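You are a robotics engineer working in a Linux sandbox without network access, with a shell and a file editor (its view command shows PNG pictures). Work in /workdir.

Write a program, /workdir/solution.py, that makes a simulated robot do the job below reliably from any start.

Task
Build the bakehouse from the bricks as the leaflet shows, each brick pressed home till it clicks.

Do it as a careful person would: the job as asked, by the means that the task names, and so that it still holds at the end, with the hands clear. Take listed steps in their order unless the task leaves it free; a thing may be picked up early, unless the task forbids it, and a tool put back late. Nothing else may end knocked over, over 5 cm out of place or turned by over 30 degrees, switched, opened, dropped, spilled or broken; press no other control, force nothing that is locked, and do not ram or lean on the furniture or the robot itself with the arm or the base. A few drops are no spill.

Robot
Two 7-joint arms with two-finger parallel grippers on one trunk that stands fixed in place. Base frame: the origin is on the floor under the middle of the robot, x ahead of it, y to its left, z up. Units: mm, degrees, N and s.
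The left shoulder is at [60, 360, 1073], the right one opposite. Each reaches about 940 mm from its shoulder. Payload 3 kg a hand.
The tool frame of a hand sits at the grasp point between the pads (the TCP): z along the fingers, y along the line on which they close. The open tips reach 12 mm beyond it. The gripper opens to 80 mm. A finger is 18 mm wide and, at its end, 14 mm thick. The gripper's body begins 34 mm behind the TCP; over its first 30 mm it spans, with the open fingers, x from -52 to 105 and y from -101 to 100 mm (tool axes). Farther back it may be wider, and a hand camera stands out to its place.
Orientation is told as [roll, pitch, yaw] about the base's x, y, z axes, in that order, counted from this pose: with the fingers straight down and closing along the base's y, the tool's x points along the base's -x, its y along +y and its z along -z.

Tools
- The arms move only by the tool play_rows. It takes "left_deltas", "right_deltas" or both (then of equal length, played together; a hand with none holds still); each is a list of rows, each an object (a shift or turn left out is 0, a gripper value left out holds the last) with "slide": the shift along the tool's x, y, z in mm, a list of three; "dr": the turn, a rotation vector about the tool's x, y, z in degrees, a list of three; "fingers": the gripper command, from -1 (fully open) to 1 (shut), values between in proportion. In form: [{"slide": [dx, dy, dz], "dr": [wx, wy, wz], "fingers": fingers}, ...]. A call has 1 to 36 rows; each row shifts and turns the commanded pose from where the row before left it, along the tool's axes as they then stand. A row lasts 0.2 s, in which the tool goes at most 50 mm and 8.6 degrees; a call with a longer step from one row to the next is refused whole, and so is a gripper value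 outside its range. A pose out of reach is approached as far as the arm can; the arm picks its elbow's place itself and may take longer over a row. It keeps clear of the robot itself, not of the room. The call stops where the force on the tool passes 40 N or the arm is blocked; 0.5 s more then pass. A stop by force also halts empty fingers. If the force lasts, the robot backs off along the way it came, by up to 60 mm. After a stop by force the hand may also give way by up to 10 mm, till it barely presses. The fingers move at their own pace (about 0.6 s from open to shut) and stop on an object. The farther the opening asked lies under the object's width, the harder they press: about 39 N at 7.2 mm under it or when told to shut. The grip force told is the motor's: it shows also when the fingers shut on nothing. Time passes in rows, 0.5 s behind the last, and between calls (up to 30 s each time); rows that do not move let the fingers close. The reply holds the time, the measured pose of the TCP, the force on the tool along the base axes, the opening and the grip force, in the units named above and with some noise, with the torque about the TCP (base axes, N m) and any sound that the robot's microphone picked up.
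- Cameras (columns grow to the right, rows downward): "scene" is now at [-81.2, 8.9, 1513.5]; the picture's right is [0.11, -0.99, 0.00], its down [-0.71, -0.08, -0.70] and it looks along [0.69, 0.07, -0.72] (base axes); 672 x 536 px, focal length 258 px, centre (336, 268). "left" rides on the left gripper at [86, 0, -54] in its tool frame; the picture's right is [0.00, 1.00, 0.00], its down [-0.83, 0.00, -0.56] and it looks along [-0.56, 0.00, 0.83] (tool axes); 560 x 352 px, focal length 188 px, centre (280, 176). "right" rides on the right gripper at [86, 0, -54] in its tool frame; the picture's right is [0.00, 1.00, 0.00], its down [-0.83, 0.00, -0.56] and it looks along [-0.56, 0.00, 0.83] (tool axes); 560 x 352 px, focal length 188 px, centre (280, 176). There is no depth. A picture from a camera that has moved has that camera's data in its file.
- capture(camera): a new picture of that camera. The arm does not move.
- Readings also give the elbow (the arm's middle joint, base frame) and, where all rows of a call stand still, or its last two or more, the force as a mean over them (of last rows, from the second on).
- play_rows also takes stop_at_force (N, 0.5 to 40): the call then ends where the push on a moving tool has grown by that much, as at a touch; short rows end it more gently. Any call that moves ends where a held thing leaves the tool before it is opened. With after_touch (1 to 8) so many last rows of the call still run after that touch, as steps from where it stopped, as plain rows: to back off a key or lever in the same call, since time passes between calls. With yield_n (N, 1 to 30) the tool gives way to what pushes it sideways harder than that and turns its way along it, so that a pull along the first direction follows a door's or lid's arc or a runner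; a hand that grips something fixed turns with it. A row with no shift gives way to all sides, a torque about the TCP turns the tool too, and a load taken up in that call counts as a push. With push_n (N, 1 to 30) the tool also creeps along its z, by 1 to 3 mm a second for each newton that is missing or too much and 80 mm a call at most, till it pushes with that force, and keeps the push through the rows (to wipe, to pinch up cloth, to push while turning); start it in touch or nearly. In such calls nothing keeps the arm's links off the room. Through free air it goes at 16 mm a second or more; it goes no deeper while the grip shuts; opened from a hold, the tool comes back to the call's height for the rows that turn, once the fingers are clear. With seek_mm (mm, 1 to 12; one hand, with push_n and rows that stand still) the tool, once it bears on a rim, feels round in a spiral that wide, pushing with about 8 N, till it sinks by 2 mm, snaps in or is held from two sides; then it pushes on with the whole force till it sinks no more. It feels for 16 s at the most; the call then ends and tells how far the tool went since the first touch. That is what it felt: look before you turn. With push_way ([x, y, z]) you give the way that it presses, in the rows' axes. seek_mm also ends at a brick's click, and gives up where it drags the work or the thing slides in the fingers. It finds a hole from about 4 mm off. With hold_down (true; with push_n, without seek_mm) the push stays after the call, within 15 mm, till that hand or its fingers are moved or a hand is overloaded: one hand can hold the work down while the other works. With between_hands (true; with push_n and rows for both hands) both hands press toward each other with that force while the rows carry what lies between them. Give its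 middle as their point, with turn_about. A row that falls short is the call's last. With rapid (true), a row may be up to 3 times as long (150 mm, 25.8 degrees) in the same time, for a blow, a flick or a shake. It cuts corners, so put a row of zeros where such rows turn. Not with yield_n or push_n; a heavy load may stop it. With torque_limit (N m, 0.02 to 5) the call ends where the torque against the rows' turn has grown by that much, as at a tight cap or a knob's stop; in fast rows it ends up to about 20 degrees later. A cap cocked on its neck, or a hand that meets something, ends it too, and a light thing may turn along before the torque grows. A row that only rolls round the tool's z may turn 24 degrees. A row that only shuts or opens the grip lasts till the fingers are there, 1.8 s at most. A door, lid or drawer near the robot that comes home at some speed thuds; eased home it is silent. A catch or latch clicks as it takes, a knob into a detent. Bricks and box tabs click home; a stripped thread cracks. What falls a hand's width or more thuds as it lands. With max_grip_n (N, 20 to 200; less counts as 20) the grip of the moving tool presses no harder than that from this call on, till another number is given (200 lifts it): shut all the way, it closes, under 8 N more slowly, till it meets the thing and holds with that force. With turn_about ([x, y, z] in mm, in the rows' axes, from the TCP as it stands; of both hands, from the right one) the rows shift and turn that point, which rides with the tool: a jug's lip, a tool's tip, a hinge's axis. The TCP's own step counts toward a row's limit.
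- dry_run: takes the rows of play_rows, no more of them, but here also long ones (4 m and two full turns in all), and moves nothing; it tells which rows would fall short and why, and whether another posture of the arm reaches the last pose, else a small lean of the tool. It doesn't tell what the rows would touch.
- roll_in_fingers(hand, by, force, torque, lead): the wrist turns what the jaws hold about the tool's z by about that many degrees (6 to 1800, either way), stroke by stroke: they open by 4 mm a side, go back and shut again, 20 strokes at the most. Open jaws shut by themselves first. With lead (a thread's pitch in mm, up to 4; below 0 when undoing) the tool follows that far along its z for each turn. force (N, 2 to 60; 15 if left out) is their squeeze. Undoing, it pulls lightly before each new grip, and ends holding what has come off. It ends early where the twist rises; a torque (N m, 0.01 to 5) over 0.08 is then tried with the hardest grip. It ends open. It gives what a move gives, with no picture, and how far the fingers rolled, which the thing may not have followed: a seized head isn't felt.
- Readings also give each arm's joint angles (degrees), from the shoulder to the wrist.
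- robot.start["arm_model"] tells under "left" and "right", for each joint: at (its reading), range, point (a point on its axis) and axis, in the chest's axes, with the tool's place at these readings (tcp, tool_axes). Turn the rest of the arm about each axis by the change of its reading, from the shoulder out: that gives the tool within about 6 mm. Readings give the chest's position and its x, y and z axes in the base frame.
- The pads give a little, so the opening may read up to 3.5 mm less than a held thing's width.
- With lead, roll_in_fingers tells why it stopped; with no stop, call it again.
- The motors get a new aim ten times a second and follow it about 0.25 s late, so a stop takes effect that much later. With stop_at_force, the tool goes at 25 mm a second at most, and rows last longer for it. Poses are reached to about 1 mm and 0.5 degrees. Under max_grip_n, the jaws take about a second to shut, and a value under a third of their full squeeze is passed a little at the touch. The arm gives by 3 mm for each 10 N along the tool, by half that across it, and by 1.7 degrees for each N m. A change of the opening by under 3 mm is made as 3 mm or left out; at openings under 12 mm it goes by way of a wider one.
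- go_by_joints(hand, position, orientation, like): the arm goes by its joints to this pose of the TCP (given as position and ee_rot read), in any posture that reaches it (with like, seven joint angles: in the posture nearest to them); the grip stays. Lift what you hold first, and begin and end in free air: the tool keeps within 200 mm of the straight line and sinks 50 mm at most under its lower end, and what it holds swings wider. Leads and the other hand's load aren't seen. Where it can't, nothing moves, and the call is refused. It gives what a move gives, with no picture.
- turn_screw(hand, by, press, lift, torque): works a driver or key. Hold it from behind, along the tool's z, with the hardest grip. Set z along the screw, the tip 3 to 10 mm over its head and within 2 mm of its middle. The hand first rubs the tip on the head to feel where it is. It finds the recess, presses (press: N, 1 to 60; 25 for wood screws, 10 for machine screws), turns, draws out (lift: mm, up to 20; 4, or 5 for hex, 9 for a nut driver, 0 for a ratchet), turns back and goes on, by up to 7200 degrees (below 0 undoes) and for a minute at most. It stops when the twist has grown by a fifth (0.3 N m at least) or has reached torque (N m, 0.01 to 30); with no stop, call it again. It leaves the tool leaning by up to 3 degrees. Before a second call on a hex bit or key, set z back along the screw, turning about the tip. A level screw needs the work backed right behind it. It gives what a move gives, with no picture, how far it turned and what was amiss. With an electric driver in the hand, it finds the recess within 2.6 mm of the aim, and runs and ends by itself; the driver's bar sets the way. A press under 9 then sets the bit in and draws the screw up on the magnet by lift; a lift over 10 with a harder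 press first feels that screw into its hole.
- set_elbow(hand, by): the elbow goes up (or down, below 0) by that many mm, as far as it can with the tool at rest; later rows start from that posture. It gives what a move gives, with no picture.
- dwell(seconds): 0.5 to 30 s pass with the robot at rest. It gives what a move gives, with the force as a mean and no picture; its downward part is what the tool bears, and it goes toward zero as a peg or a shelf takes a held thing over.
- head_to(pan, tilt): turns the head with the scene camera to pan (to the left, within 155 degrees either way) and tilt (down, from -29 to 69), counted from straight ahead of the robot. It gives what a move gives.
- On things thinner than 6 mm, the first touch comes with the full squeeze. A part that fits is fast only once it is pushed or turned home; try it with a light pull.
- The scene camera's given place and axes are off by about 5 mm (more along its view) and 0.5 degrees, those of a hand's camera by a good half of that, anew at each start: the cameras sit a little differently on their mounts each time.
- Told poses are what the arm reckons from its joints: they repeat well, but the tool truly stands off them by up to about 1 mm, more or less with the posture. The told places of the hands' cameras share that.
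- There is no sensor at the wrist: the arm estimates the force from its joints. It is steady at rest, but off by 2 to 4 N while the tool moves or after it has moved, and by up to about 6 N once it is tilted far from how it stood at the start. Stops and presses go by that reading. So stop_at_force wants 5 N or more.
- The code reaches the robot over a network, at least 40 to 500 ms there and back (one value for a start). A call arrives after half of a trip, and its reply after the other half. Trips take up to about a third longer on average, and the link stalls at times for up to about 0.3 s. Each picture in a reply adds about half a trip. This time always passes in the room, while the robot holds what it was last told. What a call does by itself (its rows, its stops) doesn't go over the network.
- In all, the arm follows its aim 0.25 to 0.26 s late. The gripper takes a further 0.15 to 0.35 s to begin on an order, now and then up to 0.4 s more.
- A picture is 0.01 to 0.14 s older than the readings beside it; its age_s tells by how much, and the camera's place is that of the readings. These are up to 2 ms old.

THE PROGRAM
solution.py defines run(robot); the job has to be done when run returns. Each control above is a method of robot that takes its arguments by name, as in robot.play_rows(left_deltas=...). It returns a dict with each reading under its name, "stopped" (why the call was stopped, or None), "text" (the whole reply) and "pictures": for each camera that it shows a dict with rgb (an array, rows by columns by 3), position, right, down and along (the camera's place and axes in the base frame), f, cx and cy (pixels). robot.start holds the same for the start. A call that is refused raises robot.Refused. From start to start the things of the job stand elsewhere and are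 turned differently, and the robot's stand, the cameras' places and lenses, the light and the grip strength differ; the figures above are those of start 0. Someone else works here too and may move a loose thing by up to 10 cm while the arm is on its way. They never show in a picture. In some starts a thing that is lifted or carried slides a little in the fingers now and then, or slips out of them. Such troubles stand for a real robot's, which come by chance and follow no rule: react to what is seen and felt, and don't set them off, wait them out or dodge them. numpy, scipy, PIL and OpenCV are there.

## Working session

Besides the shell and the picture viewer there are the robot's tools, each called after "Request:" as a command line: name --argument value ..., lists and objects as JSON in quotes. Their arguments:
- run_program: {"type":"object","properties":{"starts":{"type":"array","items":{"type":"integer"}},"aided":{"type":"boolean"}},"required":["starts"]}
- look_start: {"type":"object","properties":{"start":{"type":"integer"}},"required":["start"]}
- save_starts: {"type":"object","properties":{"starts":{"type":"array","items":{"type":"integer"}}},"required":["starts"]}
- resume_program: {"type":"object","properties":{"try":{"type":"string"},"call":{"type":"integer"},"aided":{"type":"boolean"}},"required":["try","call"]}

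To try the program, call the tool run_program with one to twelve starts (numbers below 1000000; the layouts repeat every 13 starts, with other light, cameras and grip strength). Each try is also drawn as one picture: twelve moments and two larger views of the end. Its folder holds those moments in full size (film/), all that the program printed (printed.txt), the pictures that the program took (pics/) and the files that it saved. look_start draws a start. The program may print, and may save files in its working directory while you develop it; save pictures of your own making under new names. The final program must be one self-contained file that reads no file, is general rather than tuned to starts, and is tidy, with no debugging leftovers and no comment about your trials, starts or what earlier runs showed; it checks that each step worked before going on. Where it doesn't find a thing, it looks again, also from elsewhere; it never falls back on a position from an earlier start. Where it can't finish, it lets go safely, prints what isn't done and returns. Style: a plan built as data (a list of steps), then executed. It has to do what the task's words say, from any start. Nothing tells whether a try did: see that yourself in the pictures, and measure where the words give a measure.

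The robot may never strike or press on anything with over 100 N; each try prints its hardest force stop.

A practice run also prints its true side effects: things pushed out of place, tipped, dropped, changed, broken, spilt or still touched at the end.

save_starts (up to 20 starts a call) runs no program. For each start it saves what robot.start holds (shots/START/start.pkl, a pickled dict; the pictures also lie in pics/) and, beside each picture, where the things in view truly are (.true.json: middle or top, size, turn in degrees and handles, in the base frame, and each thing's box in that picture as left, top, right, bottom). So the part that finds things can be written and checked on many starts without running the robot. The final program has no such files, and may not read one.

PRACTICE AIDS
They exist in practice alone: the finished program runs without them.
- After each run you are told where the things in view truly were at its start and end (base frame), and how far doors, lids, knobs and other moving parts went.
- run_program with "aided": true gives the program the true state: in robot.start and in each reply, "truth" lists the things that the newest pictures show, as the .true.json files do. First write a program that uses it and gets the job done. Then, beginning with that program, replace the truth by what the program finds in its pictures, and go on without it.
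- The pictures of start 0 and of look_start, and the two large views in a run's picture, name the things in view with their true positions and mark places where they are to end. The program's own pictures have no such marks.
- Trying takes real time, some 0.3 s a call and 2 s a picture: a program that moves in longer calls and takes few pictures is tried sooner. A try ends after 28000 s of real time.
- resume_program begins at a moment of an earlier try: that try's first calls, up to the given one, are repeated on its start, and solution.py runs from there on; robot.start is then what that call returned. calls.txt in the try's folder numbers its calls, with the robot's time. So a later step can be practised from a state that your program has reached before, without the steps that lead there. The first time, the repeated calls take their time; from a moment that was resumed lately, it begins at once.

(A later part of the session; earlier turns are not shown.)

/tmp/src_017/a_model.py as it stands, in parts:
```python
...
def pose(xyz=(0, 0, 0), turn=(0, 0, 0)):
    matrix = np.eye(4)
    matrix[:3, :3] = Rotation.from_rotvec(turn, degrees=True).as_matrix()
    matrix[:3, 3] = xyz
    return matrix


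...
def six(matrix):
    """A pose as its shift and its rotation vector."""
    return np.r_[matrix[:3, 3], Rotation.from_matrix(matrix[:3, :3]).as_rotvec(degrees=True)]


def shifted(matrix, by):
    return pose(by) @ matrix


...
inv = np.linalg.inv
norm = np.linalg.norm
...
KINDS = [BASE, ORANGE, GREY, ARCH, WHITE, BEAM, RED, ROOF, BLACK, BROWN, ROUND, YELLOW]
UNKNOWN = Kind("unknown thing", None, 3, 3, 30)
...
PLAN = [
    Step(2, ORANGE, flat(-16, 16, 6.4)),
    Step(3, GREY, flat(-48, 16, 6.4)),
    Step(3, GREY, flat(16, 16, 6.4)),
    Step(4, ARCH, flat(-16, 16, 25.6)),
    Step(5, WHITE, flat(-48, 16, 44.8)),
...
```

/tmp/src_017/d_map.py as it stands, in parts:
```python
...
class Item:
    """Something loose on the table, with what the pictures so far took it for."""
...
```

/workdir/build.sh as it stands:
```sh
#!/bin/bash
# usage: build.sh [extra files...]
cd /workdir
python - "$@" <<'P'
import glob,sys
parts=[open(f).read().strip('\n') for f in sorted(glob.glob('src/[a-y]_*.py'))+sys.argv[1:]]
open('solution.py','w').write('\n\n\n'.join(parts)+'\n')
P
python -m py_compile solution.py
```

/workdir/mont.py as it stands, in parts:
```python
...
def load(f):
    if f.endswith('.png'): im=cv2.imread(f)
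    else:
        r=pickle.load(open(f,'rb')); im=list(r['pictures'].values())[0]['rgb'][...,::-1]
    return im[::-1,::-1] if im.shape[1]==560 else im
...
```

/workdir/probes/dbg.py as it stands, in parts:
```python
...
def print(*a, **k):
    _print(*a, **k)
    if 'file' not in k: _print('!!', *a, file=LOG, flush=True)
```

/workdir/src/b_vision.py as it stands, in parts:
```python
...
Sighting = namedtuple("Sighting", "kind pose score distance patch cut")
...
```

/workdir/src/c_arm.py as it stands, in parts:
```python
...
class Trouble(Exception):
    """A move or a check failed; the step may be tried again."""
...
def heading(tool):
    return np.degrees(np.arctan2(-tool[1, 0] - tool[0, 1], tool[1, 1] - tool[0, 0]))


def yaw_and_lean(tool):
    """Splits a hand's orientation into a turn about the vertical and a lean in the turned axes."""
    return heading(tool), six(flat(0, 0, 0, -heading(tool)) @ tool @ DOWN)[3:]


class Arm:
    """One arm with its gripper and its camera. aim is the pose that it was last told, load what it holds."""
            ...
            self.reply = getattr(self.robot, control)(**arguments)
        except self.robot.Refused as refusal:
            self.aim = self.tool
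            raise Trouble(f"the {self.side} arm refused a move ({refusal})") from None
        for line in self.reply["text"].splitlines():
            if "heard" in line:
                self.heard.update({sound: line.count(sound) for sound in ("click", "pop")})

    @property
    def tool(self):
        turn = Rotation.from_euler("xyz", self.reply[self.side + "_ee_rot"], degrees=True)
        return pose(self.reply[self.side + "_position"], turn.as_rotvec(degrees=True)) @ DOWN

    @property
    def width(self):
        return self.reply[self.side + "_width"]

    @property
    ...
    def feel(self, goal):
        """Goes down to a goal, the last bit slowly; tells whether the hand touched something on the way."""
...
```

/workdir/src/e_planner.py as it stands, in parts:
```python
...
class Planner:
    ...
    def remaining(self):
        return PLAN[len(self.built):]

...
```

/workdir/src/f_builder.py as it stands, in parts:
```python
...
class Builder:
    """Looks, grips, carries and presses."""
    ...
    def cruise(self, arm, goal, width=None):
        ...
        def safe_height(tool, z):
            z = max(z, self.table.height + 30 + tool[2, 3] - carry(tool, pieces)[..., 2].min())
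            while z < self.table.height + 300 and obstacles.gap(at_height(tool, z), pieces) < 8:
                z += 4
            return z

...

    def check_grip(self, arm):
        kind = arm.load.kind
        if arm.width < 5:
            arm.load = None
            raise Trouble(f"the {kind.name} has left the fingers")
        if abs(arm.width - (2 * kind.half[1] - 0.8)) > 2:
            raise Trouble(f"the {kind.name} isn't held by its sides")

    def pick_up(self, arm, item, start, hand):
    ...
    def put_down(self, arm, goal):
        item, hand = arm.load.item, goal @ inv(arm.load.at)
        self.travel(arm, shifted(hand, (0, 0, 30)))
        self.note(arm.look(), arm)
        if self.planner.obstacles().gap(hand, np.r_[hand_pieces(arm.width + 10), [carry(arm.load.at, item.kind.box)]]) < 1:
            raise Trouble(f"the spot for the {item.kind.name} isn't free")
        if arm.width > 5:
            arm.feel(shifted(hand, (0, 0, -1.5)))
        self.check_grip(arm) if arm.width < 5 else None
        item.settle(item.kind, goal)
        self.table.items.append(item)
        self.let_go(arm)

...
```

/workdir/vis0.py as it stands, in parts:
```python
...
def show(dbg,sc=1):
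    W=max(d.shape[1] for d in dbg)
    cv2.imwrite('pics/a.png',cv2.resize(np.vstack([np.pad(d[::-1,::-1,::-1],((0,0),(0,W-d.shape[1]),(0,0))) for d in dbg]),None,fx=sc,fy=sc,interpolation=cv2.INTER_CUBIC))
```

```bash
cd /workdir && cat probes/dbg.py dev.py simplan.py probes/p4h.py
```

```text
import pickle, time, traceback
np.set_printoptions(precision=2, suppress=True, linewidth=200)
LOG = open('log.txt', 'w')
def log(*a):
    print(*a, file=LOG, flush=True)
G = dict(n=0, truth={}, b=None)
def tname(t): return t['name']
def _look(self):
    r = self.robot.capture(camera=self.side)
    v = View(r['pictures'][self.side], self.mount, self.width)
    b = G['b']
    pickle.dump(dict(pic=r['pictures'][self.side], width=self.width, side=self.side, truth=r.get('truth'), mount=self.mount,
                     load=self.load and (self.load.kind.name, self.load.at), table=b.table.height, built=len(b.planner.built),
                     base=b.planner.base and b.planner.base.pose, tool=self.tool), open(f"v{G['n']:03d}.pkl", 'wb'))
    G['truth'] = r.get('truth') or []
    log(f"  look v{G['n']:03d} {self.side} at", self.tool[:3, 3], round(heading(self.tool)), 'cam-tcp', v.tool[:3, 3] - self.tool[:3, 3], 'cpu', round(time.process_time()), 'J', np.round(self.reply[self.side + '_joint angles']).astype(int).tolist())
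    G['n'] += 1
    return v
Arm.look = _look
_play = Arm.play
def _p(self, poses, width=None, **o):
    ok = _play(self, poses, width, **o)
    r = self.reply
    extra = [l for l in r['text'].splitlines() if 'heard' in l or 'reach' in l or 'left the' in l]
    if o or not ok or extra or width is not None and len(poses) == 1:
        log('   play', self.side[0], len(poses), {k: v for k, v in o.items() if k != 'push_way'}, 't', r['t'], 'at', self.tool[:3, 3], 'off', six(inv(poses[-1]) @ self.tool), 'F', r[self.side + '_wrist_force'], 'w', self.width, (r['stopped'] or '')[:70], extra)
    return ok
Arm.play = _p
def wrap_fn(name, show):
    f = globals()[name]
    def g(*a, **k):
        r = f(*a, **k); show(r, *a); return r
    globals()[name] = g
def near_truth(at):
    ts = [t for t in G['truth'] if 'centre' in t]
    if not ts: return ''
    t = min(ts, key=lambda t: norm(np.array(t['centre'][:2]) - at[:2, 3]))
    return f"| {t['name'][:26]} {t['centre']} {t['yaw']}"
wrap_fn('solve_mount', lambda r, *a: log('  mount', six(r[0]), 'target', six(r[1]), 'discord', round(r[2], 2), len(a[0])))
wrap_fn('measure', lambda r, *a: log('  measure', a[1][0][0].name, *((six(r.pose), round(r.misfit, 2)) if r else [None])))
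wrap_fn('examine', lambda r, *a: log('  examine', a[1].kind.name, '->', r[0].name, six(r[1].pose), round(r[1].misfit, 2), near_truth(r[1].pose)))
def wrap_m(cls, name, before=None, after=None):
    f = getattr(cls, name)
    def g(*a, **k):
        if before: before(*a)
        r = f(*a, **k)
        if after: after(r, *a)
        return r
    setattr(cls, name, g)
wrap_m(Builder, '__init__', after=lambda r, b, *a: G.update(b=b))
wrap_m(Builder, 'perform', before=lambda b, m: log('PERFORM', type(m).__name__, m.arm.side, m.item.kind.name, six(m.item.pose)[[0, 1, 5]], 'tilt', round(norm(yaw_and_lean(m.hand)[1])), m.shift if isinstance(m, Drag) else ('step' if m.step else six(m.goal)[[0, 1, 5]])))
wrap_m(Builder, 'measure_load', after=lambda r, b, arm, *a: log('  load', six(DOWN @ arm.load.at), round(r, 2)))
wrap_m(Builder, 'measure_seat', after=lambda r, b, arm, *a: log('  seat base', six(r[0]), 'part rel', six(inv(r[0] @ b.planner.remaining[0].at) @ r[1] @ arm.load.at)[:3], 'pos', (inv(r[0]) @ r[1] @ arm.load.at)[:3, 3]))
wrap_m(Builder, 'get_bearings', after=lambda r, b: log('MAP', b.table.height, [(i.kind.name, i.pose[:2, 3].round().tolist(), round(float(i.votes[i.kind] / sum(i.votes.values())), 2)) for i in b.table.items]))
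wrap_m(Arm, 'settle', after=lambda r, arm, goal, sw: log('  settled', six(inv(arm.tool) @ goal)))
wrap_m(Builder, 'gap_under', after=lambda r, *a: log('  GAP', round(r, 2)))
def _bias(r, b, arm, *a):
    if arm.load:
        keep = arm.load
        try:
            base, hand = b.measure_seat(arm, 15)
            seat = min(arm.load.kind.stances(base @ b.planner.remaining[0].at), key=lambda at: abs(wrap(yaw_of(at) - yaw_of(hand @ arm.load.at))))
            log('  BIAS', arm.load.kind.name, 'clicked', r, six(inv(seat) @ hand @ arm.load.at), 'cam dir', round(wrap(heading(hand) + 180 - yaw_of(seat))))
        except Trouble as t: log('  BIAS failed', t)
        arm.load = keep
wrap_m(Builder, 'push_home', after=_bias)
_print = print
def print(*a, **k):
    _print(*a, **k)
    if 'file' not in k: _print('!!', *a, file=LOG, flush=True)
import glob,pickle,json,time,sys
exec(''.join(open(f).read() for f in sorted(glob.glob('/workdir/src/[a-y]_*.py'))))
np.set_printoptions(precision=2,suppress=True,linewidth=170)
TN={'green base plate':BASE,'orange two-by-two building plate':ORANGE,'grey two-by-two brick':GREY,'white two-by-six arch brick':ARCH,'white two-by-two brick':WHITE,'brown two-by-eight building plate':BEAM,'red two-by-two brick':RED,'red two-by-three sloped brick':ROOF,'black two-by-two brick':BLACK,'brown two-by-two brick':BROWN,'white round brick':ROUND,'yellow two-by-two sloped brick':YELLOW}
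def truth(s):
    d={}
    for c in ['scene','left','right']:
        for t in json.load(open(f'/workdir/shots/{s}/pics/000_{c}.true.json'))['things']: d[(t['name'],tuple(t['centre']))]=t
    return [t for t in d.values() if t['name'] in TN]
FC=np.array([(0,0,0),(150,80,120),(0,180,0),(200,200,200),(0,0,255),(0,160,255)],np.uint8)
def overlay(view,parts=(),sc=1,fam=False,col=(0,255,255)):
    im=FC[view.family] if fam else view.rgb[...,::-1].astype(np.uint8).copy()
    im=cv2.resize(im,None,fx=sc,fy=sc,interpolation=cv2.INTER_NEAREST if fam else cv2.INTER_CUBIC)
    for c in cv2.findContours(view.hand.astype(np.uint8),cv2.RETR_LIST,cv2.CHAIN_APPROX_SIMPLE)[0]: cv2.polylines(im,[((c+.5)*sc).astype(np.int32)],True,(255,200,0),1)
    for kind,at in parts:
        eye=carry(inv(at),view.eye)
        for P,n,sh in kind.faces:
            if sh in (6,7,8,9,11): continue
            for p in P[(eye-P[:,0])@n>0]: cv2.polylines(im,[np.round((view.project(carry(at,p))*sc-.5)*16).astype(np.int32)],True,col,1,cv2.LINE_AA,4)
    return np.ascontiguousarray(im[::-1,::-1])
def tile(ims,cols,name='/workdir/pics/a.png'):
    h=max(i.shape[0] for i in ims);w=max(i.shape[1] for i in ims)
    ims=[np.pad(i,((0,h-i.shape[0]),(0,w-i.shape[1]),(0,0))) for i in ims]
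    while len(ims)%cols: ims.append(ims[0]*0)
    cv2.imwrite(name,np.vstack([np.hstack(ims[i:i+cols]) for i in range(0,len(ims),cols)]))
def loadv(run,n):
    d=pickle.load(open(glob.glob(f'/workdir/runs/{run:03d}_*/v{n:03d}.pkl')[0],'rb'))
    return View(d['pic'],d['mount'],d['width']),d
def crop(view,im,at,kind,sc,m=15):
    px=view.project(carry(at,kind.box));lo=np.clip(px.min(0)-m,0,None).astype(int);hi=np.minimum(px.max(0)+m,view.size).astype(int)
    return np.ascontiguousarray(im[::-1,::-1][lo[1]*sc:hi[1]*sc,lo[0]*sc:hi[0]*sc][::-1,::-1])
from dev import *
class FakeRobot:
    def __init__(s,st): s.start=st
def world(s,rng=None):
    st=pickle.load(open(f'shots/{s}/start.pkl','rb'));r=FakeRobot(st)
    arms=[Arm(r,x) for x in('left','right')];m=TableMap(740)
    for c in ('left','right'):
        v=View(st['pictures'][c],np.eye(4),80);m.note(v,v.hand)
    m.items=[]
    for t in truth(s):
        m.items.append(Item(Sighting(TN[t['name']],flat(*t['centre'][:2],740,t['yaw']),0.9,300,None,False)))
    top=m.known_top();rows=np.flatnonzero(top.any(1));first=np.median([np.argmax(top[r]) for r in rows[20:-20]]).astype(int)
    m.top[rows[0]:rows[-1],first:m.cells(np.array([935.,0]))[0]]=1
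    p=Planner(arms,m);p.base=[i for i in m.items if i.kind is BASE][0]
    if rng is not None:
        for _ in range(3):
            it=m.items[rng.integers(15)] if _ else p.base
            for k in range(50):
                d=rng.uniform(-70,70,2);new=shifted(it.pose,(*d,0))@flat(0,0,0,rng.uniform(-180,180) if it is not p.base or k<25 else 0)
                f=footprint(it.kind,new)
                if f[:,0].min()>560 and f[:,0].max()<935 and all(distance_between(f,o.footprint)>8 for o in m.items if o is not it): it.pose=new;break
    return p
def sim(s,rng=None,verbose=False):
    p=world(s,rng);log=[];t0=time.time()
    while p.remaining and len(log)<45:
        step=p.remaining[0];item=p.candidates(step.kind)[0]
        mv=p.next_move(item)
        if mv is None: log.append('STUCK '+step.kind.name);break
        a=mv.arm;tilt=round(norm(yaw_and_lean(mv.hand)[1]))
        for o in p.arms: o.aim=hand_pose((450,420*o.sign,1000),0)
        if isinstance(mv,Drag):
            mv.item.pose=shifted(mv.item.pose,mv.shift);log.append(f"{a.side[0]}DRAG:{mv.item.kind.name[:9]}/{tilt}>{mv.item.pose[0,3]:.0f},{mv.item.pose[1,3]:.0f}");a.aim=shifted(mv.hand,mv.shift)
        elif mv.step:
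            p.table.items.remove(mv.item);p.built.append(step);log.append(a.side[0].upper()+(f'/{tilt}' if tilt else ''));a.aim=p.base.pose@mv.goal@inv(mv.start)@mv.hand
        else:
            d=norm(mv.goal[:2,3]-mv.start[:2,3]);mv.item.pose=mv.goal;log.append(f"{a.side[0]}:{mv.item.kind.name[:9]}/{tilt}/{d:.0f}");a.aim=mv.goal@inv(mv.start)@mv.hand
    print(s,len(log),f'{time.time()-t0:.0f}s',' '.join(log),flush=True)
if __name__=='__main__':
    for s in range(int(sys.argv[1]),int(sys.argv[2])): sim(s,np.random.default_rng(s) if s>12 else None)
np.set_printoptions(precision=2, suppress=True, linewidth=200)
def run(robot):
    arm = Arm(robot, "right")
    def state(tag, pic=True):
        heard = [l for l in arm.reply['text'].splitlines() if 'heard' in l]
        ts = [t for t in robot.capture(camera="right")['truth'] if 'centre' in t and norm(np.subtract(t['centre'][:2], (640, -170))) < 90] if pic else []
        print(tag, arm.tool[:3, 3], arm.reply['right_ee_rot'], 'w', arm.width, 'F', arm.reply['right_wrist_force'], 'T', arm.reply['right_torque'], heard,
              [(t['centre'][:2], t['yaw']) for t in ts if 'base' in t['name']], [t['tilt'] for t in ts])
    def go(d, n=3, **o):
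        a = arm.aim
        arm.play([shifted(a, np.multiply(d, min(1, (i + 1) / n))) for i in range(n + 2)], **o)
        arm.aim = shifted(a, d)
```

```bash
cd /workdir && head -12 runs/017_start9/calls.txt && tail -3 runs/017_start9/calls.txt && ls runs/017_start9 | grep -v '^v' ; du -sh runs; df -h /workdir | tail -1; nproc; free -g; python - <<'P'
import pickle
d=pickle.load(open('runs/017_start9/v050.pkl','rb'))
for t in d['truth'][:4]: print(t)
P
```

```text
1 2.8 s go_by_joints
2 5.2 s go_by_joints
3 14.1 s play_rows
4 14.4 s capture
5 17.8 s play_rows
6 18.1 s capture
7 21.8 s play_rows
8 22.1 s capture
9 26.3 s play_rows
10 26.7 s capture
11 29.8 s play_rows
12 30.2 s capture
564 1188.2 s capture
565 1194.7 s play_rows
566 1195.8 s play_rows
calls.txt
film
film.png
log.txt
pics
printed.txt
solution.py
484M	runs
/dev/vda        252G  2.1G   80G   3% /
2
               total        used        free      shared  buff/cache   available
Mem:               3           0           3           0           0           3
Swap:              0           0           0
{'name': 'green base plate', 'centre': [630.0, -173.0, 745.0], 'size': [160.0, 96.0, 11.0], 'yaw': -89.0, 'tilt': 0, 'foot_top_z': [740.0, 751.0]}
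{'name': 'grey two-by-two brick', 'centre': [646.0, -189.0, 758.0], 'size': [32.0, 32.0, 23.0], 'yaw': -89.0, 'tilt': 0, 'foot_top_z': [746.0, 770.0]}
{'name': 'grey two-by-two brick', 'centre': [645.0, -125.0, 758.0], 'size': [32.0, 32.0, 23.0], 'yaw': -179.0, 'tilt': 0, 'foot_top_z': [746.0, 770.0]}
{'name': 'white two-by-six arch brick', 'centre': [645.0, -157.0, 777.0], 'size': [96.0, 32.0, 23.0], 'yaw': 91.0, 'tilt': 0, 'foot_top_z': [766.0, 789.0]}
```

```bash
cd /workdir && sed -n 1,200p runs/017_start9/log.txt | cut -c1-220 | sed -n 60,150p
```

```text
  examine orange plate -> orange plate [831.48 299.44 740.01   0.     0.   -47.13] 0.31 | orange two-by-two building [832.0, 298.0, 745.0] -47.0
PERFORM Carry left orange plate [831.48 299.44 -47.13] tilt 0 step
   play l 9 {'stop_at_force': 7} t 184.1 at [832.1 298.3 757. ] off [-0.32  1.26 -0.82 -0.4  -0.    0.17] F [-1.4, 3.9, -1.0] w 40.0  []
   play l 1 {} t 185.6 at [832.2 298.3 757.1] off [-0.25  1.33 -0.92 -0.4  -0.    0.17] F [-1.4, 3.9, -1.0] w 30.4  []
   play l 1 {} t 186.7 at [831.9 298.3 758.6] off [-0.47  1.12 32.58 -0.4  -0.    0.17] F [-0.9, 2.7, 0.7] w 24.4 stopped in row 1 (left hand): the force on the tool passed its limit a []
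!! Step 2: the fingers don't hold the orange plate.
   play l 1 {} t 191.7 at [831.1 299.1 787.4] off [-0.27 -0.01 -0.31 -0.    0.4   0.17] F [0.1, -0.4, -0.6] w 32.5  []
  look v025 left at [791.7 302.5 916.2] 176 cam-tcp [-0.23  0.02 -0.27] cpu 26 J [-2, 34, 4, 108, -18, 3, -166]
  look v026 left at [828.7 298.4 812.1] -138 cam-tcp [-0.21  0.22 -0.33] cpu 27 J [6, 60, -2, 62, 1, 57, -134]
  examine orange plate -> orange plate [828.97 299.13 740.24   0.     0.   -47.68] 0.29 | orange two-by-two building [829.0, 298.0, 745.0] -48.0
PERFORM Carry left orange plate [828.97 299.13 -47.68] tilt 0 step
   play l 9 {'stop_at_force': 7} t 208.5 at [829.8 299.  756.8] off [ 0.53  0.65 -0.62  0.1   0.1  -0.08] F [-1.0, 1.1, 0.7] w 40.0  []
   play l 1 {} t 210.0 at [829.8 298.9 756.8] off [ 0.46  0.72 -0.62  0.1   0.1  -0.08] F [-1.0, 1.1, 0.8] w 30.4  []
  look v027 left at [828.7 299.2 791.2] -138 cam-tcp [-0.09  0.51 -0.04] cpu 28 J [5, 63, -1, 61, 1, 56, -133]
  load [  1.26   0.1  -16.67  -0.11  -0.16   0.24] 0.48
  look v028 left at [ 647.  -154.1  795.8] -90 cam-tcp [-0.16  0.44 -0.17] cpu 28 J [45, 65, -7, 56, 7, 59, -51]
  measure green base plate [ 630.03 -170.88  740.23    0.19    0.34  -88.91] 0.33
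  load [  0.62   0.14 -16.2    0.12  -0.17   0.31] 0.47
  seat base [ 630.03 -170.88  740.23    0.19    0.34  -88.91] part rel [-0.53  1.22 32.73] pos [-16.53  17.22  39.13]
   play l 8 {'stop_at_force': 7} t 220.9 at [ 646.  -154.4  769.8] off [-0.22  0.34  0.6  -0.31  0.09 -0.12] F [-0.1, -0.3, -0.1] w 30.4  []
  look v029 left at [ 646.  -154.4  769.8] -89 cam-tcp [-0.16  0.25 -0.35] cpu 29 J [45, 69, -7, 54, 7, 58, -50]
  measure green base plate [ 630.21 -171.18  740.08    0.12    0.34  -88.91] 0.36
  load [  0.63   0.17 -16.19   0.16  -0.21   0.5 ] 0.43
  seat base [ 630.21 -171.18  740.08    0.12    0.34  -88.91] part rel [-0.32  0.1   6.73] pos [-16.32  16.1   13.13]
  settled [ 0.1   0.01 -0.37 -0.03  0.24 -0.03]
   play l 6 {'push_n': 16} t 232.8 at [ 647.  -155.7  763.2] off [-1.42  1.12  6.13 -0.13 -0.4   0.18] F [-3.7, 4.4, 14.4] w 30.4  ['heard: click']
   play l 5 {'push_n': 3} t 234.7 at [ 646.6 -155.2  763.3] off [ 0.5  -0.39 -0.1  -0.    0.1  -0.  ] F [-0.4, 1.3, 4.2] w 30.4  []
  look v030 left at [ 646.6 -155.2  763.3] -89 cam-tcp [-0.13  0.37 -0.47] cpu 30 J [44, 70, -6, 53, 6, 58, -50]
  measure green base plate [ 630.82 -171.44  740.2     0.12    0.24  -89.04] 0.37
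  load [  0.43   0.15 -16.18   0.26  -0.3    0.64] 0.48
  seat base [ 630.82 -171.44  740.2     0.12    0.24  -89.04] part rel [0.   0.01 0.01] pos [-16.    16.01   6.41]
  BIAS orange plate clicked True [ 0.    0.01  0.01  0.18 -0.34  0.28] cam dir 180
   play l 1 {} t 237.5 at [ 646.6 -154.4  762.8] off [ 1.3  -0.39  0.4  -0.1   0.6  -0.1 ] F [-2.4, 3.1, 2.0] w 40.3  []
  look v031 left at [ 646.1 -154.6  808. ] -89 cam-tcp [-0.12  0.18 -0.76] cpu 31 J [45, 64, -6, 56, 6, 60, -50]
  measure green base plate [ 630.64 -170.3   740.13    0.19    0.23  -89.01] 0.34
  GAP 0.82
   play l 24 {} t 245.8 at [637.5 479.6 977.2] off [ 2.07 -1.58 -4.2  -0.2   0.3  -0.2 ] F [-0.9, 2.4, 0.7] w 40.4  []
  look v032 right at [777.8 -80.  814.4] 24 cam-tcp [-0.02  0.55  0.48] cpu 32 J [23, 60, -3, 63, 3, 58, -4]
  examine grey brick -> grey brick [778.39 -79.7  741.69   0.     0.    23.97] 0.38 | grey two-by-two brick [778.0, -80.0, 752.0] 115.0
PERFORM Carry right grey brick [778.39 -79.7   23.97] tilt 0 step
   play r 9 {'stop_at_force': 7} t 257.8 at [776.7 -79.2 759.9] off [ 1.34  1.15  0.28  0.    0.1  -0.03] F [0.8, 0.8, 1.3] w 40.0  []
   play r 1 {} t 259.3 at [776.7 -79.2 760.2] off [ 1.34  1.15 -0.02  0.    0.1  -0.03] F [0.9, 0.7, 1.4] w 30.7  []
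  look v033 right at [776.5 -78.8 794.9] 24 cam-tcp [-0.11 -0.01  0.06] cpu 33 J [24, 62, -5, 62, 5, 56, -5]
  load [  2.64  -0.25 -19.42   0.25  -0.     0.19] 0.49
  look v034 right at [ 644.  -122.8  798.8] 91 cam-tcp [-0.1   0.68 -0.17] cpu 34 J [14, 38, 8, 108, -9, 35, -63]
  measure green base plate [ 630.92 -170.38  741.21   -0.16    0.05  -89.69] 0.45
  load [  2.81  -0.19 -19.63   0.5    0.11   0.17] 0.54
  seat base [ 630.92 -170.38  741.21   -0.16    0.05  -89.69] part rel [-2.92 -2.69 31.48] pos [-50.92  13.31  37.88]
   play r 8 {'stop_at_force': 7} t 271.0 at [ 644.9 -123.4  774.9] off [-0.21  1.47 -0.27 -0.27  0.14 -0.36] F [1.4, 0.4, 0.4] w 30.7  []
  look v035 right at [ 644.9 -123.4  774.9] 91 cam-tcp [-0.14  0.49  0.13] cpu 36 J [15, 40, 7, 107, -9, 33, -63]
  measure green base plate [ 631.01 -170.3   741.36   -0.27    0.04  -89.69] 0.44
  load [  2.71  -0.22 -19.59   0.53   0.18   0.2 ] 0.57
  seat base [ 631.01 -170.3   741.36   -0.27    0.04  -89.69] part rel [-1.94 -1.81  7.84] pos [-49.94  14.19  14.24]
  settled [ 0.09  0.01  0.05 -0.07  0.25 -0.02]
   play r 6 {'push_n': 16} t 280.2 at [ 647.5 -124.4  766.5] off [-1.13  0.54  7.58 -0.09 -0.02 -0.08] F [-2.9, -0.2, 16.1] w 30.7  ['heard: click']
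   play r 5 {'push_n': 3} t 282.0 at [ 646.5 -125.2  766.6] off [ 0.8   1.   -0.11 -0.    0.    0.  ] F [1.8, 1.6, 2.8] w 30.7  []
  look v036 right at [ 646.5 -125.2  766.6] 90 cam-tcp [-0.1   0.24  0.28] cpu 38 J [14, 42, 7, 107, -9, 31, -62]
  measure green base plate [ 630.94 -171.18  741.46   -0.28    0.06  -89.8 ] 0.45
  load [  2.62  -0.18 -19.54   0.58   0.23   0.22] 0.6
  seat base [ 630.94 -171.18  741.46   -0.28    0.06  -89.8 ] part rel [-0.85 -0.05 -0.34] pos [-48.85  15.95   6.06]
  BIAS grey brick clicked True [ 0.85  0.05 -0.34 -0.12 -0.16  0.12] cam dir 180
   play r 1 {} t 286.9 at [ 646.2 -125.4  764.5] off [ 1.    1.32  1.99 -0.    0.    0.  ] F [1.2, 0.6, 0.5] w 40.7  []
  look v037 right at [ 646.  -125.5  810.4] 90 cam-tcp [0.17 0.44 0.38] cpu 41 J [13, 36, 9, 109, -9, 35, -63]
  measure green base plate [ 630.03 -171.38  741.34   -0.11    0.1   -89.73] 0.46
  GAP -0.09
  look v038 right at [ 594.1 -428.   816.3] 81 cam-tcp [-0.1   0.72  0.17] cpu 43 J [-13, 24, 5, 129, -4, 27, -85]
  examine grey brick -> grey brick [ 595.52 -432.61  742.24    0.      0.    -10.6 ] 0.33 | grey two-by-two brick [595.0, -432.0, 752.0] -100.0
PERFORM Carry right grey brick [ 595.52 -432.61  -10.6 ] tilt 0 step
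   play r 8 {'stop_at_force': 7} t 299.6 at [ 596.4 -432.4  760.9] off [-0.37 -0.82 -0.72  0.1  -0.   -0.3 ] F [0.4, 0.8, -0.5] w 40.7  []
   play r 1 {} t 301.1 at [ 596.3 -432.4  760.9] off [-0.35 -0.73 -0.72  0.1  -0.   -0.3 ] F [0.3, 0.6, -0.6] w 30.7  []
  look v039 right at [ 595.8 -433.   795.7] 80 cam-tcp [0.15 0.54 0.28] cpu 44 J [-13, 27, 5, 128, -5, 25, -84]
  load [  1.25  -0.21 -20.42   0.25   0.    -0.17] 0.46
  look v040 right at [ 646.2 -189.5  800. ] 91 cam-tcp [0.04 0.2  0.54] cpu 45 J [8, 35, 8, 114, -9, 32, -68]
  measure green base plate [ 630.45 -171.41  741.58   -0.17    0.11  -89.68] 0.43
  load [  1.6   -0.29 -20.65   0.27   0.09  -0.27] 0.58
  seat base [ 630.45 -171.41  741.58   -0.17    0.11  -89.68] part rel [ 0.43  0.07 31.95] pos [16.43 16.07 38.35]
   play r 8 {'stop_at_force': 7} t 312.0 at [ 646.9 -189.9  776.6] off [-0.54 -0.62 -0.51  0.11  0.16  0.08] F [1.4, 0.4, 0.9] w 30.7  []
  look v041 right at [ 646.9 -189.9  776.6] 91 cam-tcp [0.16 0.22 0.38] cpu 46 J [9, 38, 7, 112, -9, 30, -68]
  measure green base plate [ 630.78 -171.41  741.27   -0.16    0.12  -89.69] 0.39
  load [  0.77  -0.38 -20.13   0.04   0.08  -0.36] 0.61
  seat base [ 630.78 -171.41  741.27   -0.16    0.12  -89.69] part rel [1.62 0.56 9.23] pos [17.62 16.56 15.63]
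  settled [ 0.63 -0.02  0.13  0.13 -0.14 -0.33]
   play r 6 {'push_n': 16} t 323.9 at [ 647.2 -187.6  767.2] off [-0.67 -1.52  6.31  0.22  0.18  0.18] F [-3.8, -0.5, 17.2] w 30.7  ['heard: click']
   play r 5 {'push_n': 3} t 325.7 at [ 646.3 -188.1  767. ] off [ 0.49  0.9   0.2   0.   -0.   -0.1 ] F [0.7, 1.4, 3.1] w 30.7  []
  look v042 right at [ 646.3 -188.1  767. ] 91 cam-tcp [0.16 0.35 0.42] cpu 48 J [9, 39, 7, 112, -10, 30, -68]
  measure green base plate [ 630.6  -171.66  741.27   -0.21    0.09  -89.7 ] 0.4
  load [  0.42  -0.41 -19.89  -0.05   0.05  -0.42] 0.61
  seat base [ 630.6  -171.66  741.27   -0.21    0.09  -89.7 ] part rel [-0.22  0.15 -0.11] pos [15.78 16.15  6.29]
  BIAS grey brick clicked True [ 0.22 -0.15 -0.11 -0.22  0.03 -0.31] cam dir -180
   play r 1 {} t 329.9 at [ 646.3 -188.3  766.1] off [ 0.69  0.9   1.1   0.   -0.   -0.6 ] F [0.5, 0.7, 1.1] w 40.7  []
  look v043 right at [ 645.8 -188.   810.8] 91 cam-tcp [0.08 0.15 0.14] cpu 50 J [8, 34, 9, 113, -9, 34, -69]
```

```bash
cd /workdir && python - <<'P'
import re
p='src/f_builder.py'; s=open(p).read()
s=s.replace('''    def check_grip(self, arm):
        kind = arm.load.kind
        if arm.width < 5:
            arm.load = None
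            raise Trouble(f"the {kind.name} has left the fingers")
        if abs(arm.width - (2 * kind.half[1] - 0.8)) > 2:
            raise Trouble(f"the {kind.name} isn't held by its sides")
''','''    def check_load(self, arm):
        if arm.width < 5:
            kind, arm.load = arm.load.kind, None
            raise Trouble(f"the {kind.name} has left the fingers")

    def check_grip(self, arm):
        self.check_load(arm)
        if not arm.spans(arm.load.kind):
            raise Trouble(f"the {arm.load.kind.name} isn't held by its sides")
''')
s=s.replace('''        if abs(arm.width - (2 * kind.half[1] - 0.8)) > 2:
            raise Trouble(f"the fingers didn't shut on the {kind.name}")''','''        if not arm.spans(kind):
            raise Trouble(f"the fingers didn't shut on the {kind.name}")''')
s=s.replace('''        if arm.width > 5:
            arm.feel(shifted(hand, (0, 0, -1.5)))
        self.check_grip(arm) if arm.width < 5 else None
''','''        self.check_load(arm)
        arm.feel(shifted(hand, (0, 0, -1.5)))
        self.check_load(arm)
''')
s=s.replace("while z < self.table.height + 300 and","while z < self.table.height + 240 and")
open(p,'w').write(s)
p='src/c_arm.py'; s=open(p).read()
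s=s.replace('''    @property
    def give(self):''','''    def spans(self, kind):
        """Whether the fingers stand as far apart as when they grip a part by its sides."""
        return abs(self.width - (2 * kind.half[1] - 0.8)) < 2

    @property
    def give(self):''')
open(p,'w').write(s)
P
cat > probes/dbg.py <<'P'
import pickle, time, traceback, os, io
np.set_printoptions(precision=2, suppress=True, linewidth=200)
LOG = open('log.txt', 'w')
def log(*a):
    print(*a, file=LOG, flush=True)
G = dict(n=0, truth={}, b=None, calls=0)
_call = Arm.call
def _c(self, control, **a):
    G['calls'] += 1
    _call(self, control, **a)
    if control == 'capture': G['truth'] = self.reply.get('truth') or []
    elif control != 'play_rows': log('   call', control, self.side, self.tool[:3, 3], self.reply['stopped'])
    if control != 'play_rows':
        for l in self.reply['text'].splitlines():
            if 'heard' in l: log('   SOUND', l)
Arm.call = _c
_look0 = Arm.look
def _look(self):
    v = _look0(self)
    r, b = self.reply, G['b']
    pickle.dump(dict(pic=r['pictures'][self.side], width=self.width, side=self.side, truth=r.get('truth'), mount=self.mount,
                     load=self.load and (self.load.kind.name, self.load.at, self.load.gripped), table=b.table.height, built=len(b.planner.built),
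                     base=b.planner.base and b.planner.base.pose, tool=self.tool), open(f"v{G['n']:03d}.pkl", 'wb'))
    odd = [(t['name'][:22], t['centre'], t['tilt']) for t in G['truth'] if t.get('tilt', 0) > 1 and ('brick' in t['name'] or 'plate' in t['name'])]
    log(f"  look v{G['n']:03d} c{G['calls']} {self.side} at", self.tool[:3, 3], round(heading(self.tool)), 't', r['t'], 'cpu', round(time.process_time()), 'J', np.round(self.reply[self.side + '_joint angles']).astype(int).tolist(), *(['TILTED', odd] if odd else []))
    G['n'] += 1
    return v
Arm.look = _look
_play = Arm.play
def _p(self, poses, width=None, pressing=False, **o):
    ok = _play(self, poses, width, pressing, **o)
    r = self.reply
    extra = [l for l in r['text'].splitlines() if 'heard' in l or 'reach' in l or 'left the' in l]
    if o or not ok or extra or pressing:
        log(f"   {'bear' if pressing else 'play'} c{G['calls']}", self.side[0], len(poses), {k: v for k, v in o.items() if k != 'push_way'} or '', 'at', self.tool[:3, 3], 'off', six(inv(poses[-1]) @ self.tool), 'F', r[self.side + '_wrist_force'], 'w', self.width, (r['stopped'] or '')[:70], extra or '')
    return ok
Arm.play = _p
def wrap_fn(name, show):
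    f = globals()[name]
    def g(*a, **k):
        r = f(*a, **k); show(r, *a); return r
    globals()[name] = g
def near_truth(at):
    ts = [t for t in G['truth'] if 'centre' in t]
    if not ts: return ''
    t = min(ts, key=lambda t: norm(np.array(t['centre'][:2]) - at[:2, 3]))
    return f"| {t['name'][:26]} {t['centre']} {t['yaw']}"
wrap_fn('solve_mount', lambda r, *a: log('  mount', six(r[0]), 'target', six(r[1]), 'discord', round(r[2], 2), len(a[0])))
wrap_fn('measure', lambda r, *a: log('  measure', a[1][0][0].name, *((six(r.pose), round(r.misfit, 2)) if r else [None])))
wrap_fn('examine', lambda r, *a: log('  examine', a[1].kind.name, '->', r[0].name, six(r[1].pose), round(r[1].misfit, 2), near_truth(r[1].pose)))
def wrap_m(cls, name, before=None, after=None):
    f = getattr(cls, name)
    def g(*a, **k):
        if before: before(*a)
        r = f(*a, **k)
        if after: after(r, *a)
        return r
    setattr(cls, name, g)
def _shared(b):
    d = {'robot': b.robot, 'UNKNOWN': UNKNOWN}
    d.update({f'K{i}': k for i, k in enumerate(KINDS)}); d.update({f'S{i}': k for i, k in enumerate(PLAN)})
    d.update({c.__name__: c for c in (Builder, Arm, TableMap, Planner, Item, Load)})
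    return d
def _plain(b):
    kn = lambda k: k.name
    item = lambda i: dict(votes={kn(k): v for k, v in i.votes.items()}, best={kn(k): v for k, v in i.best.items()}, kind=kn(i.kind), pose=i.pose)
    return dict(height=b.table.height, top=b.table.top, items=[item(i) for i in b.table.items], base=item(b.planner.base), built=len(b.planner.built),
                arms=[dict(aim=a.aim, mount=a.mount, heard=a.heard) for a in b.arms], surveys=b.surveys, pops=b.pops_mended, n=G['n'], calls=G['calls'])
def _restore(b, d):
    K = {k.name: k for k in KINDS + [UNKNOWN]}
    def item(x):
        i = Item(Sighting(K[x['kind']], x['pose'], 0.9, 300, None, False))
        i.votes, i.best = Counter({K[k]: v for k, v in x['votes'].items()}), {K[k]: v for k, v in x['best'].items()}
        return i
    b.table.height, b.table.top, b.table.items = d['height'], d['top'], [item(x) for x in d['items']]
    b.planner.base, b.planner.built = item(d['base']), PLAN[:d['built']]
    for a, x in zip(b.arms, d['arms']): a.aim, a.mount, a.heard = x['aim'], x['mount'], x['heard']
    b.surveys, b.pops_mended = d['surveys'], d['pops']
    G.update(n=d['n'], calls=d['calls'])
def _state(b, *a):
    pickle.dump(_plain(b), open(f"s{G['calls']:04d}.pkl", 'wb'))
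    log(f"STATE c{G['calls']} built {len(b.planner.built)} next {b.planner.remaining[0].kind.name}")
def _map(b):
    log('MAP', round(b.table.height, 2), [(i.kind.name, i.pose[:2, 3].round().tolist(), round(float(i.votes[i.kind] / sum(i.votes.values())), 2)) for i in b.table.items])
wrap_m(Builder, '__init__', after=lambda r, b, *a: G.update(b=b))
wrap_m(Builder, 'advance', before=_state)
wrap_m(Builder, 'perform', before=lambda b, m: log('PERFORM', type(m).__name__, m.arm.side, m.item.kind.name, six(m.item.pose)[[0, 1, 5]], 'tilt', round(norm(yaw_and_lean(m.hand)[1])), m.shift if isinstance(m, Drag) else ('step' if m.step else six(m.goal)[[0, 1, 5]])))
wrap_m(Builder, 'measure_load', after=lambda r, b, arm, *a: log('  load', six(inv(arm.load.gripped) @ arm.load.at), round(r, 2)))
wrap_m(Builder, 'measure_seat', after=lambda r, b, arm, *a: (G.update(home=r), log('  seat: part off', six(inv(r @ arm.load.at) @ arm.tool @ arm.load.at))))
wrap_m(Builder, 'get_bearings', after=lambda r, b: _map(b))
wrap_m(Builder, 'recover', after=lambda r, b: _map(b))
wrap_m(Builder, 'touch', after=lambda r, b, arm, kind, at: log('  TOUCH', arm.side, kind.name, round(r, 2), 'seen', round(at[2, 3], 2)))
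wrap_m(Builder, 'press', before=lambda b, arm, local: log(' PRESS', arm.side, local[:3, 3]))
wrap_m(Arm, 'settle', after=lambda r, arm, goal, sw: log('  settled', six(inv(arm.tool) @ goal)))
def _pushed(r, arm, height):
    log('  PUSHED gap', round(r[0], 2), 'clicked', r[1], *((arm.load.kind.name, 'tool off home', six(inv(G['home']) @ arm.tool)) if arm.load else ('bare',)))
wrap_m(Arm, 'push_home', after=_pushed)
_print = print
def print(*a, **k):
    _print(*a, **k)
    if 'file' not in k: _print('!!', *a, file=LOG, flush=True)
_run = run
def run(robot):
    try:
        if robot.start['t'] > 0:
            d = pickle.load(open(open('/workdir/resume.txt').read().strip(), 'rb'))
            Builder.get_bearings = lambda b: _restore(b, d)
        _run(robot)
        log('END calls', G['calls'], 'cpu', round(time.process_time()))
    except Exception:
        log(traceback.format_exc()); raise
P
./build.sh probes/dbg.py && python simplan.py 0 3
```

```text
0 18 6s r:yellow sl/0/143 r:grey bric/0/124 rDRAG:green bas/0>646,-186 L/15 R L R R L L/15 R rDRAG:red slope/45>845,-138 R/15 R R L/15 L R/15
1 17 5s r:red brick/0/115 rDRAG:green bas/0>742,-67 R R R/15 L/15 R l:white bri/25/121 L L/15 R R R R L/15 R L/15
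2 17 5s rDRAG:green bas/0>689,-118 L/15 R/15 R rDRAG:white arc/35>793,-188 R R L l:long brow/35/174 L R R R R L/15 L R/15
```

Request:
run_program --starts '[0,1,2,3,4,5,6,7,8,10,11,12]' --aided true

```text
start 0: the program crashed; ended at 15 s after 4 calls; force stops 0; side effects: none; picture: runs/022_start0/film.png
truly, at the start (base frame, mm): green base plate middle [746.0, -206.0, 745.0], turned 83.0 degrees; orange two-by-two building plate middle [667.0, 221.0, 745.0], turned 88.0 degrees; grey two-by-two brick middle [850.0, -334.0, 752.0], turned 168.0 degrees; grey two-by-two brick middle [645.0, -71.0, 752.0], turned -35.0 degrees; white two-by-six arch brick middle [768.0, -23.0, 752.0], turned -157.0 degrees; white two-by-two brick middle [650.0, -327.0, 752.0], turned -71.0 degrees; white two-by-two brick middle [610.0, 193.0, 752.0], turned -96.0 degrees; brown two-by-eight building plate middle [642.0, 342.0, 745.0], turned -133.0 degrees; red two-by-two brick middle [777.0, -386.0, 752.0], turned -54.0 degrees; red two-by-three sloped brick middle [905.0, -138.0, 752.0], turned -146.0 degrees; red two-by-three sloped brick middle [647.0, -1.0, 752.0], turned 46.0 degrees; black two-by-two brick middle [714.0, -327.0, 752.0], turned -91.0 degrees; brown two-by-two brick middle [804.0, 329.0, 752.0], turned -118.0 degrees; yellow two-by-two sloped brick middle [613.0, -233.0, 752.0], turned 36.0 degrees; white round brick middle [671.0, 133.0, 752.0], turned 126.0 degrees
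truly, at the end (base frame, mm): green base plate middle [746.0, -206.0, 745.0], turned 83.0 degrees; orange two-by-two building plate middle [667.0, 221.0, 745.0], turned 88.0 degrees; grey two-by-two brick middle [850.0, -334.0, 752.0], turned 168.0 degrees; grey two-by-two brick middle [645.0, -71.0, 752.0], turned -35.0 degrees; white two-by-six arch brick middle [768.0, -23.0, 752.0], turned -157.0 degrees; white two-by-two brick middle [650.0, -327.0, 752.0], turned -71.0 degrees; white two-by-two brick middle [610.0, 193.0, 752.0], turned -96.0 degrees; brown two-by-eight building plate middle [642.0, 342.0, 745.0], turned -133.0 degrees; red two-by-two brick middle [777.0, -386.0, 752.0], turned -54.0 degrees; red two-by-three sloped brick middle [905.0, -138.0, 752.0], turned -146.0 degrees; red two-by-three sloped brick middle [647.0, -1.0, 752.0], turned 46.0 degrees; black two-by-two brick middle [714.0, -327.0, 752.0], turned -91.0 degrees; brown two-by-two brick middle [804.0, 329.0, 752.0], turned -118.0 degrees; yellow two-by-two sloped brick middle [613.0, -233.0, 752.0], turned 36.0 degrees; white round brick middle [671.0, 133.0, 752.0], turned 126.0 degrees
Traceback (most recent call last):
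  File "solution.py", line 1875, in run
    _run(robot)
    ~~~~^^^^^^^
  File "solution.py", line 1758, in run
    if builder.persist(builder.get_bearings):
       ~~~~~~~~~~~~~~~^^^^^^^^^^^^^^^^^^^^^^
  File "solution.py", line 1748, in persist
    action(*arguments)
    ~~~~~~^^^^^^^^^^^^
  File "solution.py", line 1822, in g
    r = f(*a, **k)
  File "solution.py", line 1399, in get_bearings
    views += [(view, arm) for view in self.survey(arm)]
                                      ~~~~~~~~~~~^^^^^
  File "solution.py", line 1384, in survey
    views.append(self.look_down(arm, (x, arm.sign * (y + spread))))
                 ~~~~~~~~~~~~~~^^^^^^^^^^^^^^^^^^^^^^^^^^^^^^^^^^^
  File "solution.py", line 1376, in look_down
    return arm.look()
           ~~~~~~~~^^
  File "solution.py", line 1786, in _look
    v = _look0(self)
  File "solution.py", line 831, in look
    return View(self.reply["pictures"][self.side], self.mount, self.width)
                                                               ^^^^^^^^^^
  File "solution.py", line 688, in width
    return self.reply[self.side + "_width"]
           ~~~~~~~~~~^^^^^^^^^^^^^^^^^^^^^^
KeyError: 'left_width'

start 1: the program crashed; ended at 12 s after 4 calls; force stops 0; side effects: none; picture: runs/022_start1/film.png
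truly, at the start (base frame, mm): green base plate middle [782.0, -127.0, 745.0], turned 109.0 degrees; orange two-by-two building plate middle [647.0, 123.0, 745.0], turned 143.0 degrees; grey two-by-two brick middle [855.0, -332.0, 752.0], turned 49.0 degrees; grey two-by-two brick middle [868.0, -437.0, 752.0], turned 93.0 degrees; white two-by-six arch brick middle [659.0, 377.0, 752.0], turned 144.0 degrees; white two-by-two brick middle [644.0, -225.0, 752.0], turned -91.0 degrees; white two-by-two brick middle [916.0, 300.0, 752.0], turned 174.0 degrees; brown two-by-eight building plate middle [778.0, 90.0, 745.0], turned 25.0 degrees; red two-by-two brick middle [696.0, 11.0, 752.0], turned -170.0 degrees; red two-by-three sloped brick middle [618.0, 5.0, 752.0], turned -77.0 degrees; red two-by-three sloped brick middle [716.0, -453.0, 752.0], turned -24.0 degrees; black two-by-two brick middle [745.0, -349.0, 752.0], turned 173.0 degrees; brown two-by-two brick middle [626.0, 231.0, 752.0], turned 109.0 degrees; yellow two-by-two sloped brick middle [662.0, -111.0, 752.0], turned -177.0 degrees; white round brick middle [580.0, 153.0, 752.0], turned -88.0 degrees
truly, at the end (base frame, mm): green base plate middle [782.0, -127.0, 745.0], turned 109.0 degrees; orange two-by-two building plate middle [647.0, 123.0, 745.0], turned 143.0 degrees; grey two-by-two brick middle [855.0, -332.0, 752.0], turned 49.0 degrees; grey two-by-two brick middle [868.0, -437.0, 752.0], turned 93.0 degrees; white two-by-six arch brick middle [659.0, 377.0, 752.0], turned 144.0 degrees; white two-by-two brick middle [644.0, -225.0, 752.0], turned -91.0 degrees; white two-by-two brick middle [916.0, 300.0, 752.0], turned 174.0 degrees; brown two-by-eight building plate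 middle [778.0, 90.0, 745.0], turned 25.0 degrees; red two-by-two brick middle [696.0, 11.0, 752.0], turned -170.0 degrees; red two-by-three sloped brick middle [618.0, 5.0, 752.0], turned -77.0 degrees; red two-by-three sloped brick middle [716.0, -453.0, 752.0], turned -24.0 degrees; black two-by-two brick middle [745.0, -349.0, 752.0], turned 173.0 degrees; brown two-by-two brick middle [626.0, 231.0, 752.0], turned 109.0 degrees; yellow two-by-two sloped brick middle [662.0, -111.0, 752.0], turned -177.0 degrees; white round brick middle [580.0, 153.0, 752.0], turned -88.0 degrees
Traceback (most recent call last):
  File "solution.py", line 1875, in run
    _run(robot)
    ~~~~^^^^^^^
  File "solution.py", line 1758, in run
    if builder.persist(builder.get_bearings):
       ~~~~~~~~~~~~~~~^^^^^^^^^^^^^^^^^^^^^^
  File "solution.py", line 1748, in persist
    action(*arguments)
    ~~~~~~^^^^^^^^^^^^
  File "solution.py", line 1822, in g
    r = f(*a, **k)
  File "solution.py", line 1399, in get_bearings
    views += [(view, arm) for view in self.survey(arm)]
                                      ~~~~~~~~~~~^^^^^
  File "solution.py", line 1384, in survey
    views.append(self.look_down(arm, (x, arm.sign * (y + spread))))
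                 ~~~~~~~~~~~~~~^^^^^^^^^^^^^^^^^^^^^^^^^^^^^^^^^^^
  File "solution.py", line 1376, in look_down
    return arm.look()
           ~~~~~~~~^^
  File "solution.py", line 1786, in _look
    v = _look0(self)
  File "solution.py", line 831, in look
    return View(self.reply["pictures"][self.side], self.mount, self.width)
                                                               ^^^^^^^^^^
  File "solution.py", line 688, in width
    return self.reply[self.side + "_width"]
           ~~~~~~~~~~^^^^^^^^^^^^^^^^^^^^^^
KeyError: 'left_width'

start 2: the program crashed; ended at 14 s after 4 calls; force stops 0; side effects: none; picture: runs/022_start2/film.png
truly, at the start (base frame, mm): green base plate middle [749.0, -118.0, 745.0], turned 90.0 degrees; orange two-by-two building plate middle [738.0, 216.0, 745.0], turned 73.0 degrees; grey two-by-two brick middle [887.0, -268.0, 752.0], turned 36.0 degrees; grey two-by-two brick middle [727.0, -347.0, 752.0], turned 41.0 degrees; white two-by-six arch brick middle [888.0, -133.0, 752.0], turned -75.0 degrees; white two-by-two brick middle [616.0, -310.0, 752.0], turned -132.0 degrees; white two-by-two brick middle [655.0, 27.0, 752.0], turned 174.0 degrees; brown two-by-eight building plate middle [910.0, 169.0, 745.0], turned 153.0 degrees; red two-by-two brick middle [801.0, -406.0, 752.0], turned 173.0 degrees; red two-by-three sloped brick middle [680.0, -425.0, 752.0], turned 115.0 degrees; red two-by-three sloped brick middle [603.0, -415.0, 752.0], turned 1.0 degrees; black two-by-two brick middle [650.0, -501.0, 752.0], turned 97.0 degrees; brown two-by-two brick middle [659.0, 263.0, 752.0], turned 10.0 degrees; yellow two-by-two sloped brick middle [689.0, -264.0, 752.0], turned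 -67.0 degrees; white round brick middle [796.0, 190.0, 752.0], turned -148.0 degrees
truly, at the end (base frame, mm): green base plate middle [749.0, -118.0, 745.0], turned 90.0 degrees; orange two-by-two building plate middle [738.0, 216.0, 745.0], turned 73.0 degrees; grey two-by-two brick middle [887.0, -268.0, 752.0], turned 36.0 degrees; grey two-by-two brick middle [727.0, -347.0, 752.0], turned 41.0 degrees; white two-by-six arch brick middle [888.0, -133.0, 752.0], turned -75.0 degrees; white two-by-two brick middle [616.0, -310.0, 752.0], turned -132.0 degrees; white two-by-two brick middle [655.0, 27.0, 752.0], turned 174.0 degrees; brown two-by-eight building plate middle [910.0, 169.0, 745.0], turned 153.0 degrees; red two-by-two brick middle [801.0, -406.0, 752.0], turned 173.0 degrees; red two-by-three sloped brick middle [680.0, -425.0, 752.0], turned 115.0 degrees; red two-by-three sloped brick middle [603.0, -415.0, 752.0], turned 1.0 degrees; black two-by-two brick middle [650.0, -501.0, 752.0], turned 97.0 degrees; brown two-by-two brick middle [659.0, 263.0, 752.0], turned 10.0 degrees; yellow two-by-two sloped brick middle [689.0, -264.0, 752.0], turned -67.0 degrees; white round brick middle [796.0, 190.0, 752.0], turned -148.0 degrees
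Traceback (most recent call last):
  File "solution.py", line 1875, in run
    _run(robot)
    ~~~~^^^^^^^
  File "solution.py", line 1758, in run
    if builder.persist(builder.get_bearings):
       ~~~~~~~~~~~~~~~^^^^^^^^^^^^^^^^^^^^^^
  File "solution.py", line 1748, in persist
    action(*arguments)
    ~~~~~~^^^^^^^^^^^^
  File "solution.py", line 1822, in g
    r = f(*a, **k)
  File "solution.py", line 1399, in get_bearings
    views += [(view, arm) for view in self.survey(arm)]
                                      ~~~~~~~~~~~^^^^^
  File "solution.py", line 1384, in survey
    views.append(self.look_down(arm, (x, arm.sign * (y + spread))))
                 ~~~~~~~~~~~~~~^^^^^^^^^^^^^^^^^^^^^^^^^^^^^^^^^^^
  File "solution.py", line 1376, in look_down
    return arm.look()
           ~~~~~~~~^^
  File "solution.py", line 1786, in _look
    v = _look0(self)
  File "solution.py", line 831, in look
    return View(self.reply["pictures"][self.side], self.mount, self.width)
                                                               ^^^^^^^^^^
  File "solution.py", line 688, in width
    return self.reply[self.side + "_width"]
           ~~~~~~~~~~^^^^^^^^^^^^^^^^^^^^^^
KeyError: 'left_width'

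start 3: the program crashed; ended at 14 s after 4 calls; force stops 0; side effects: none; picture: runs/022_start3/film.png
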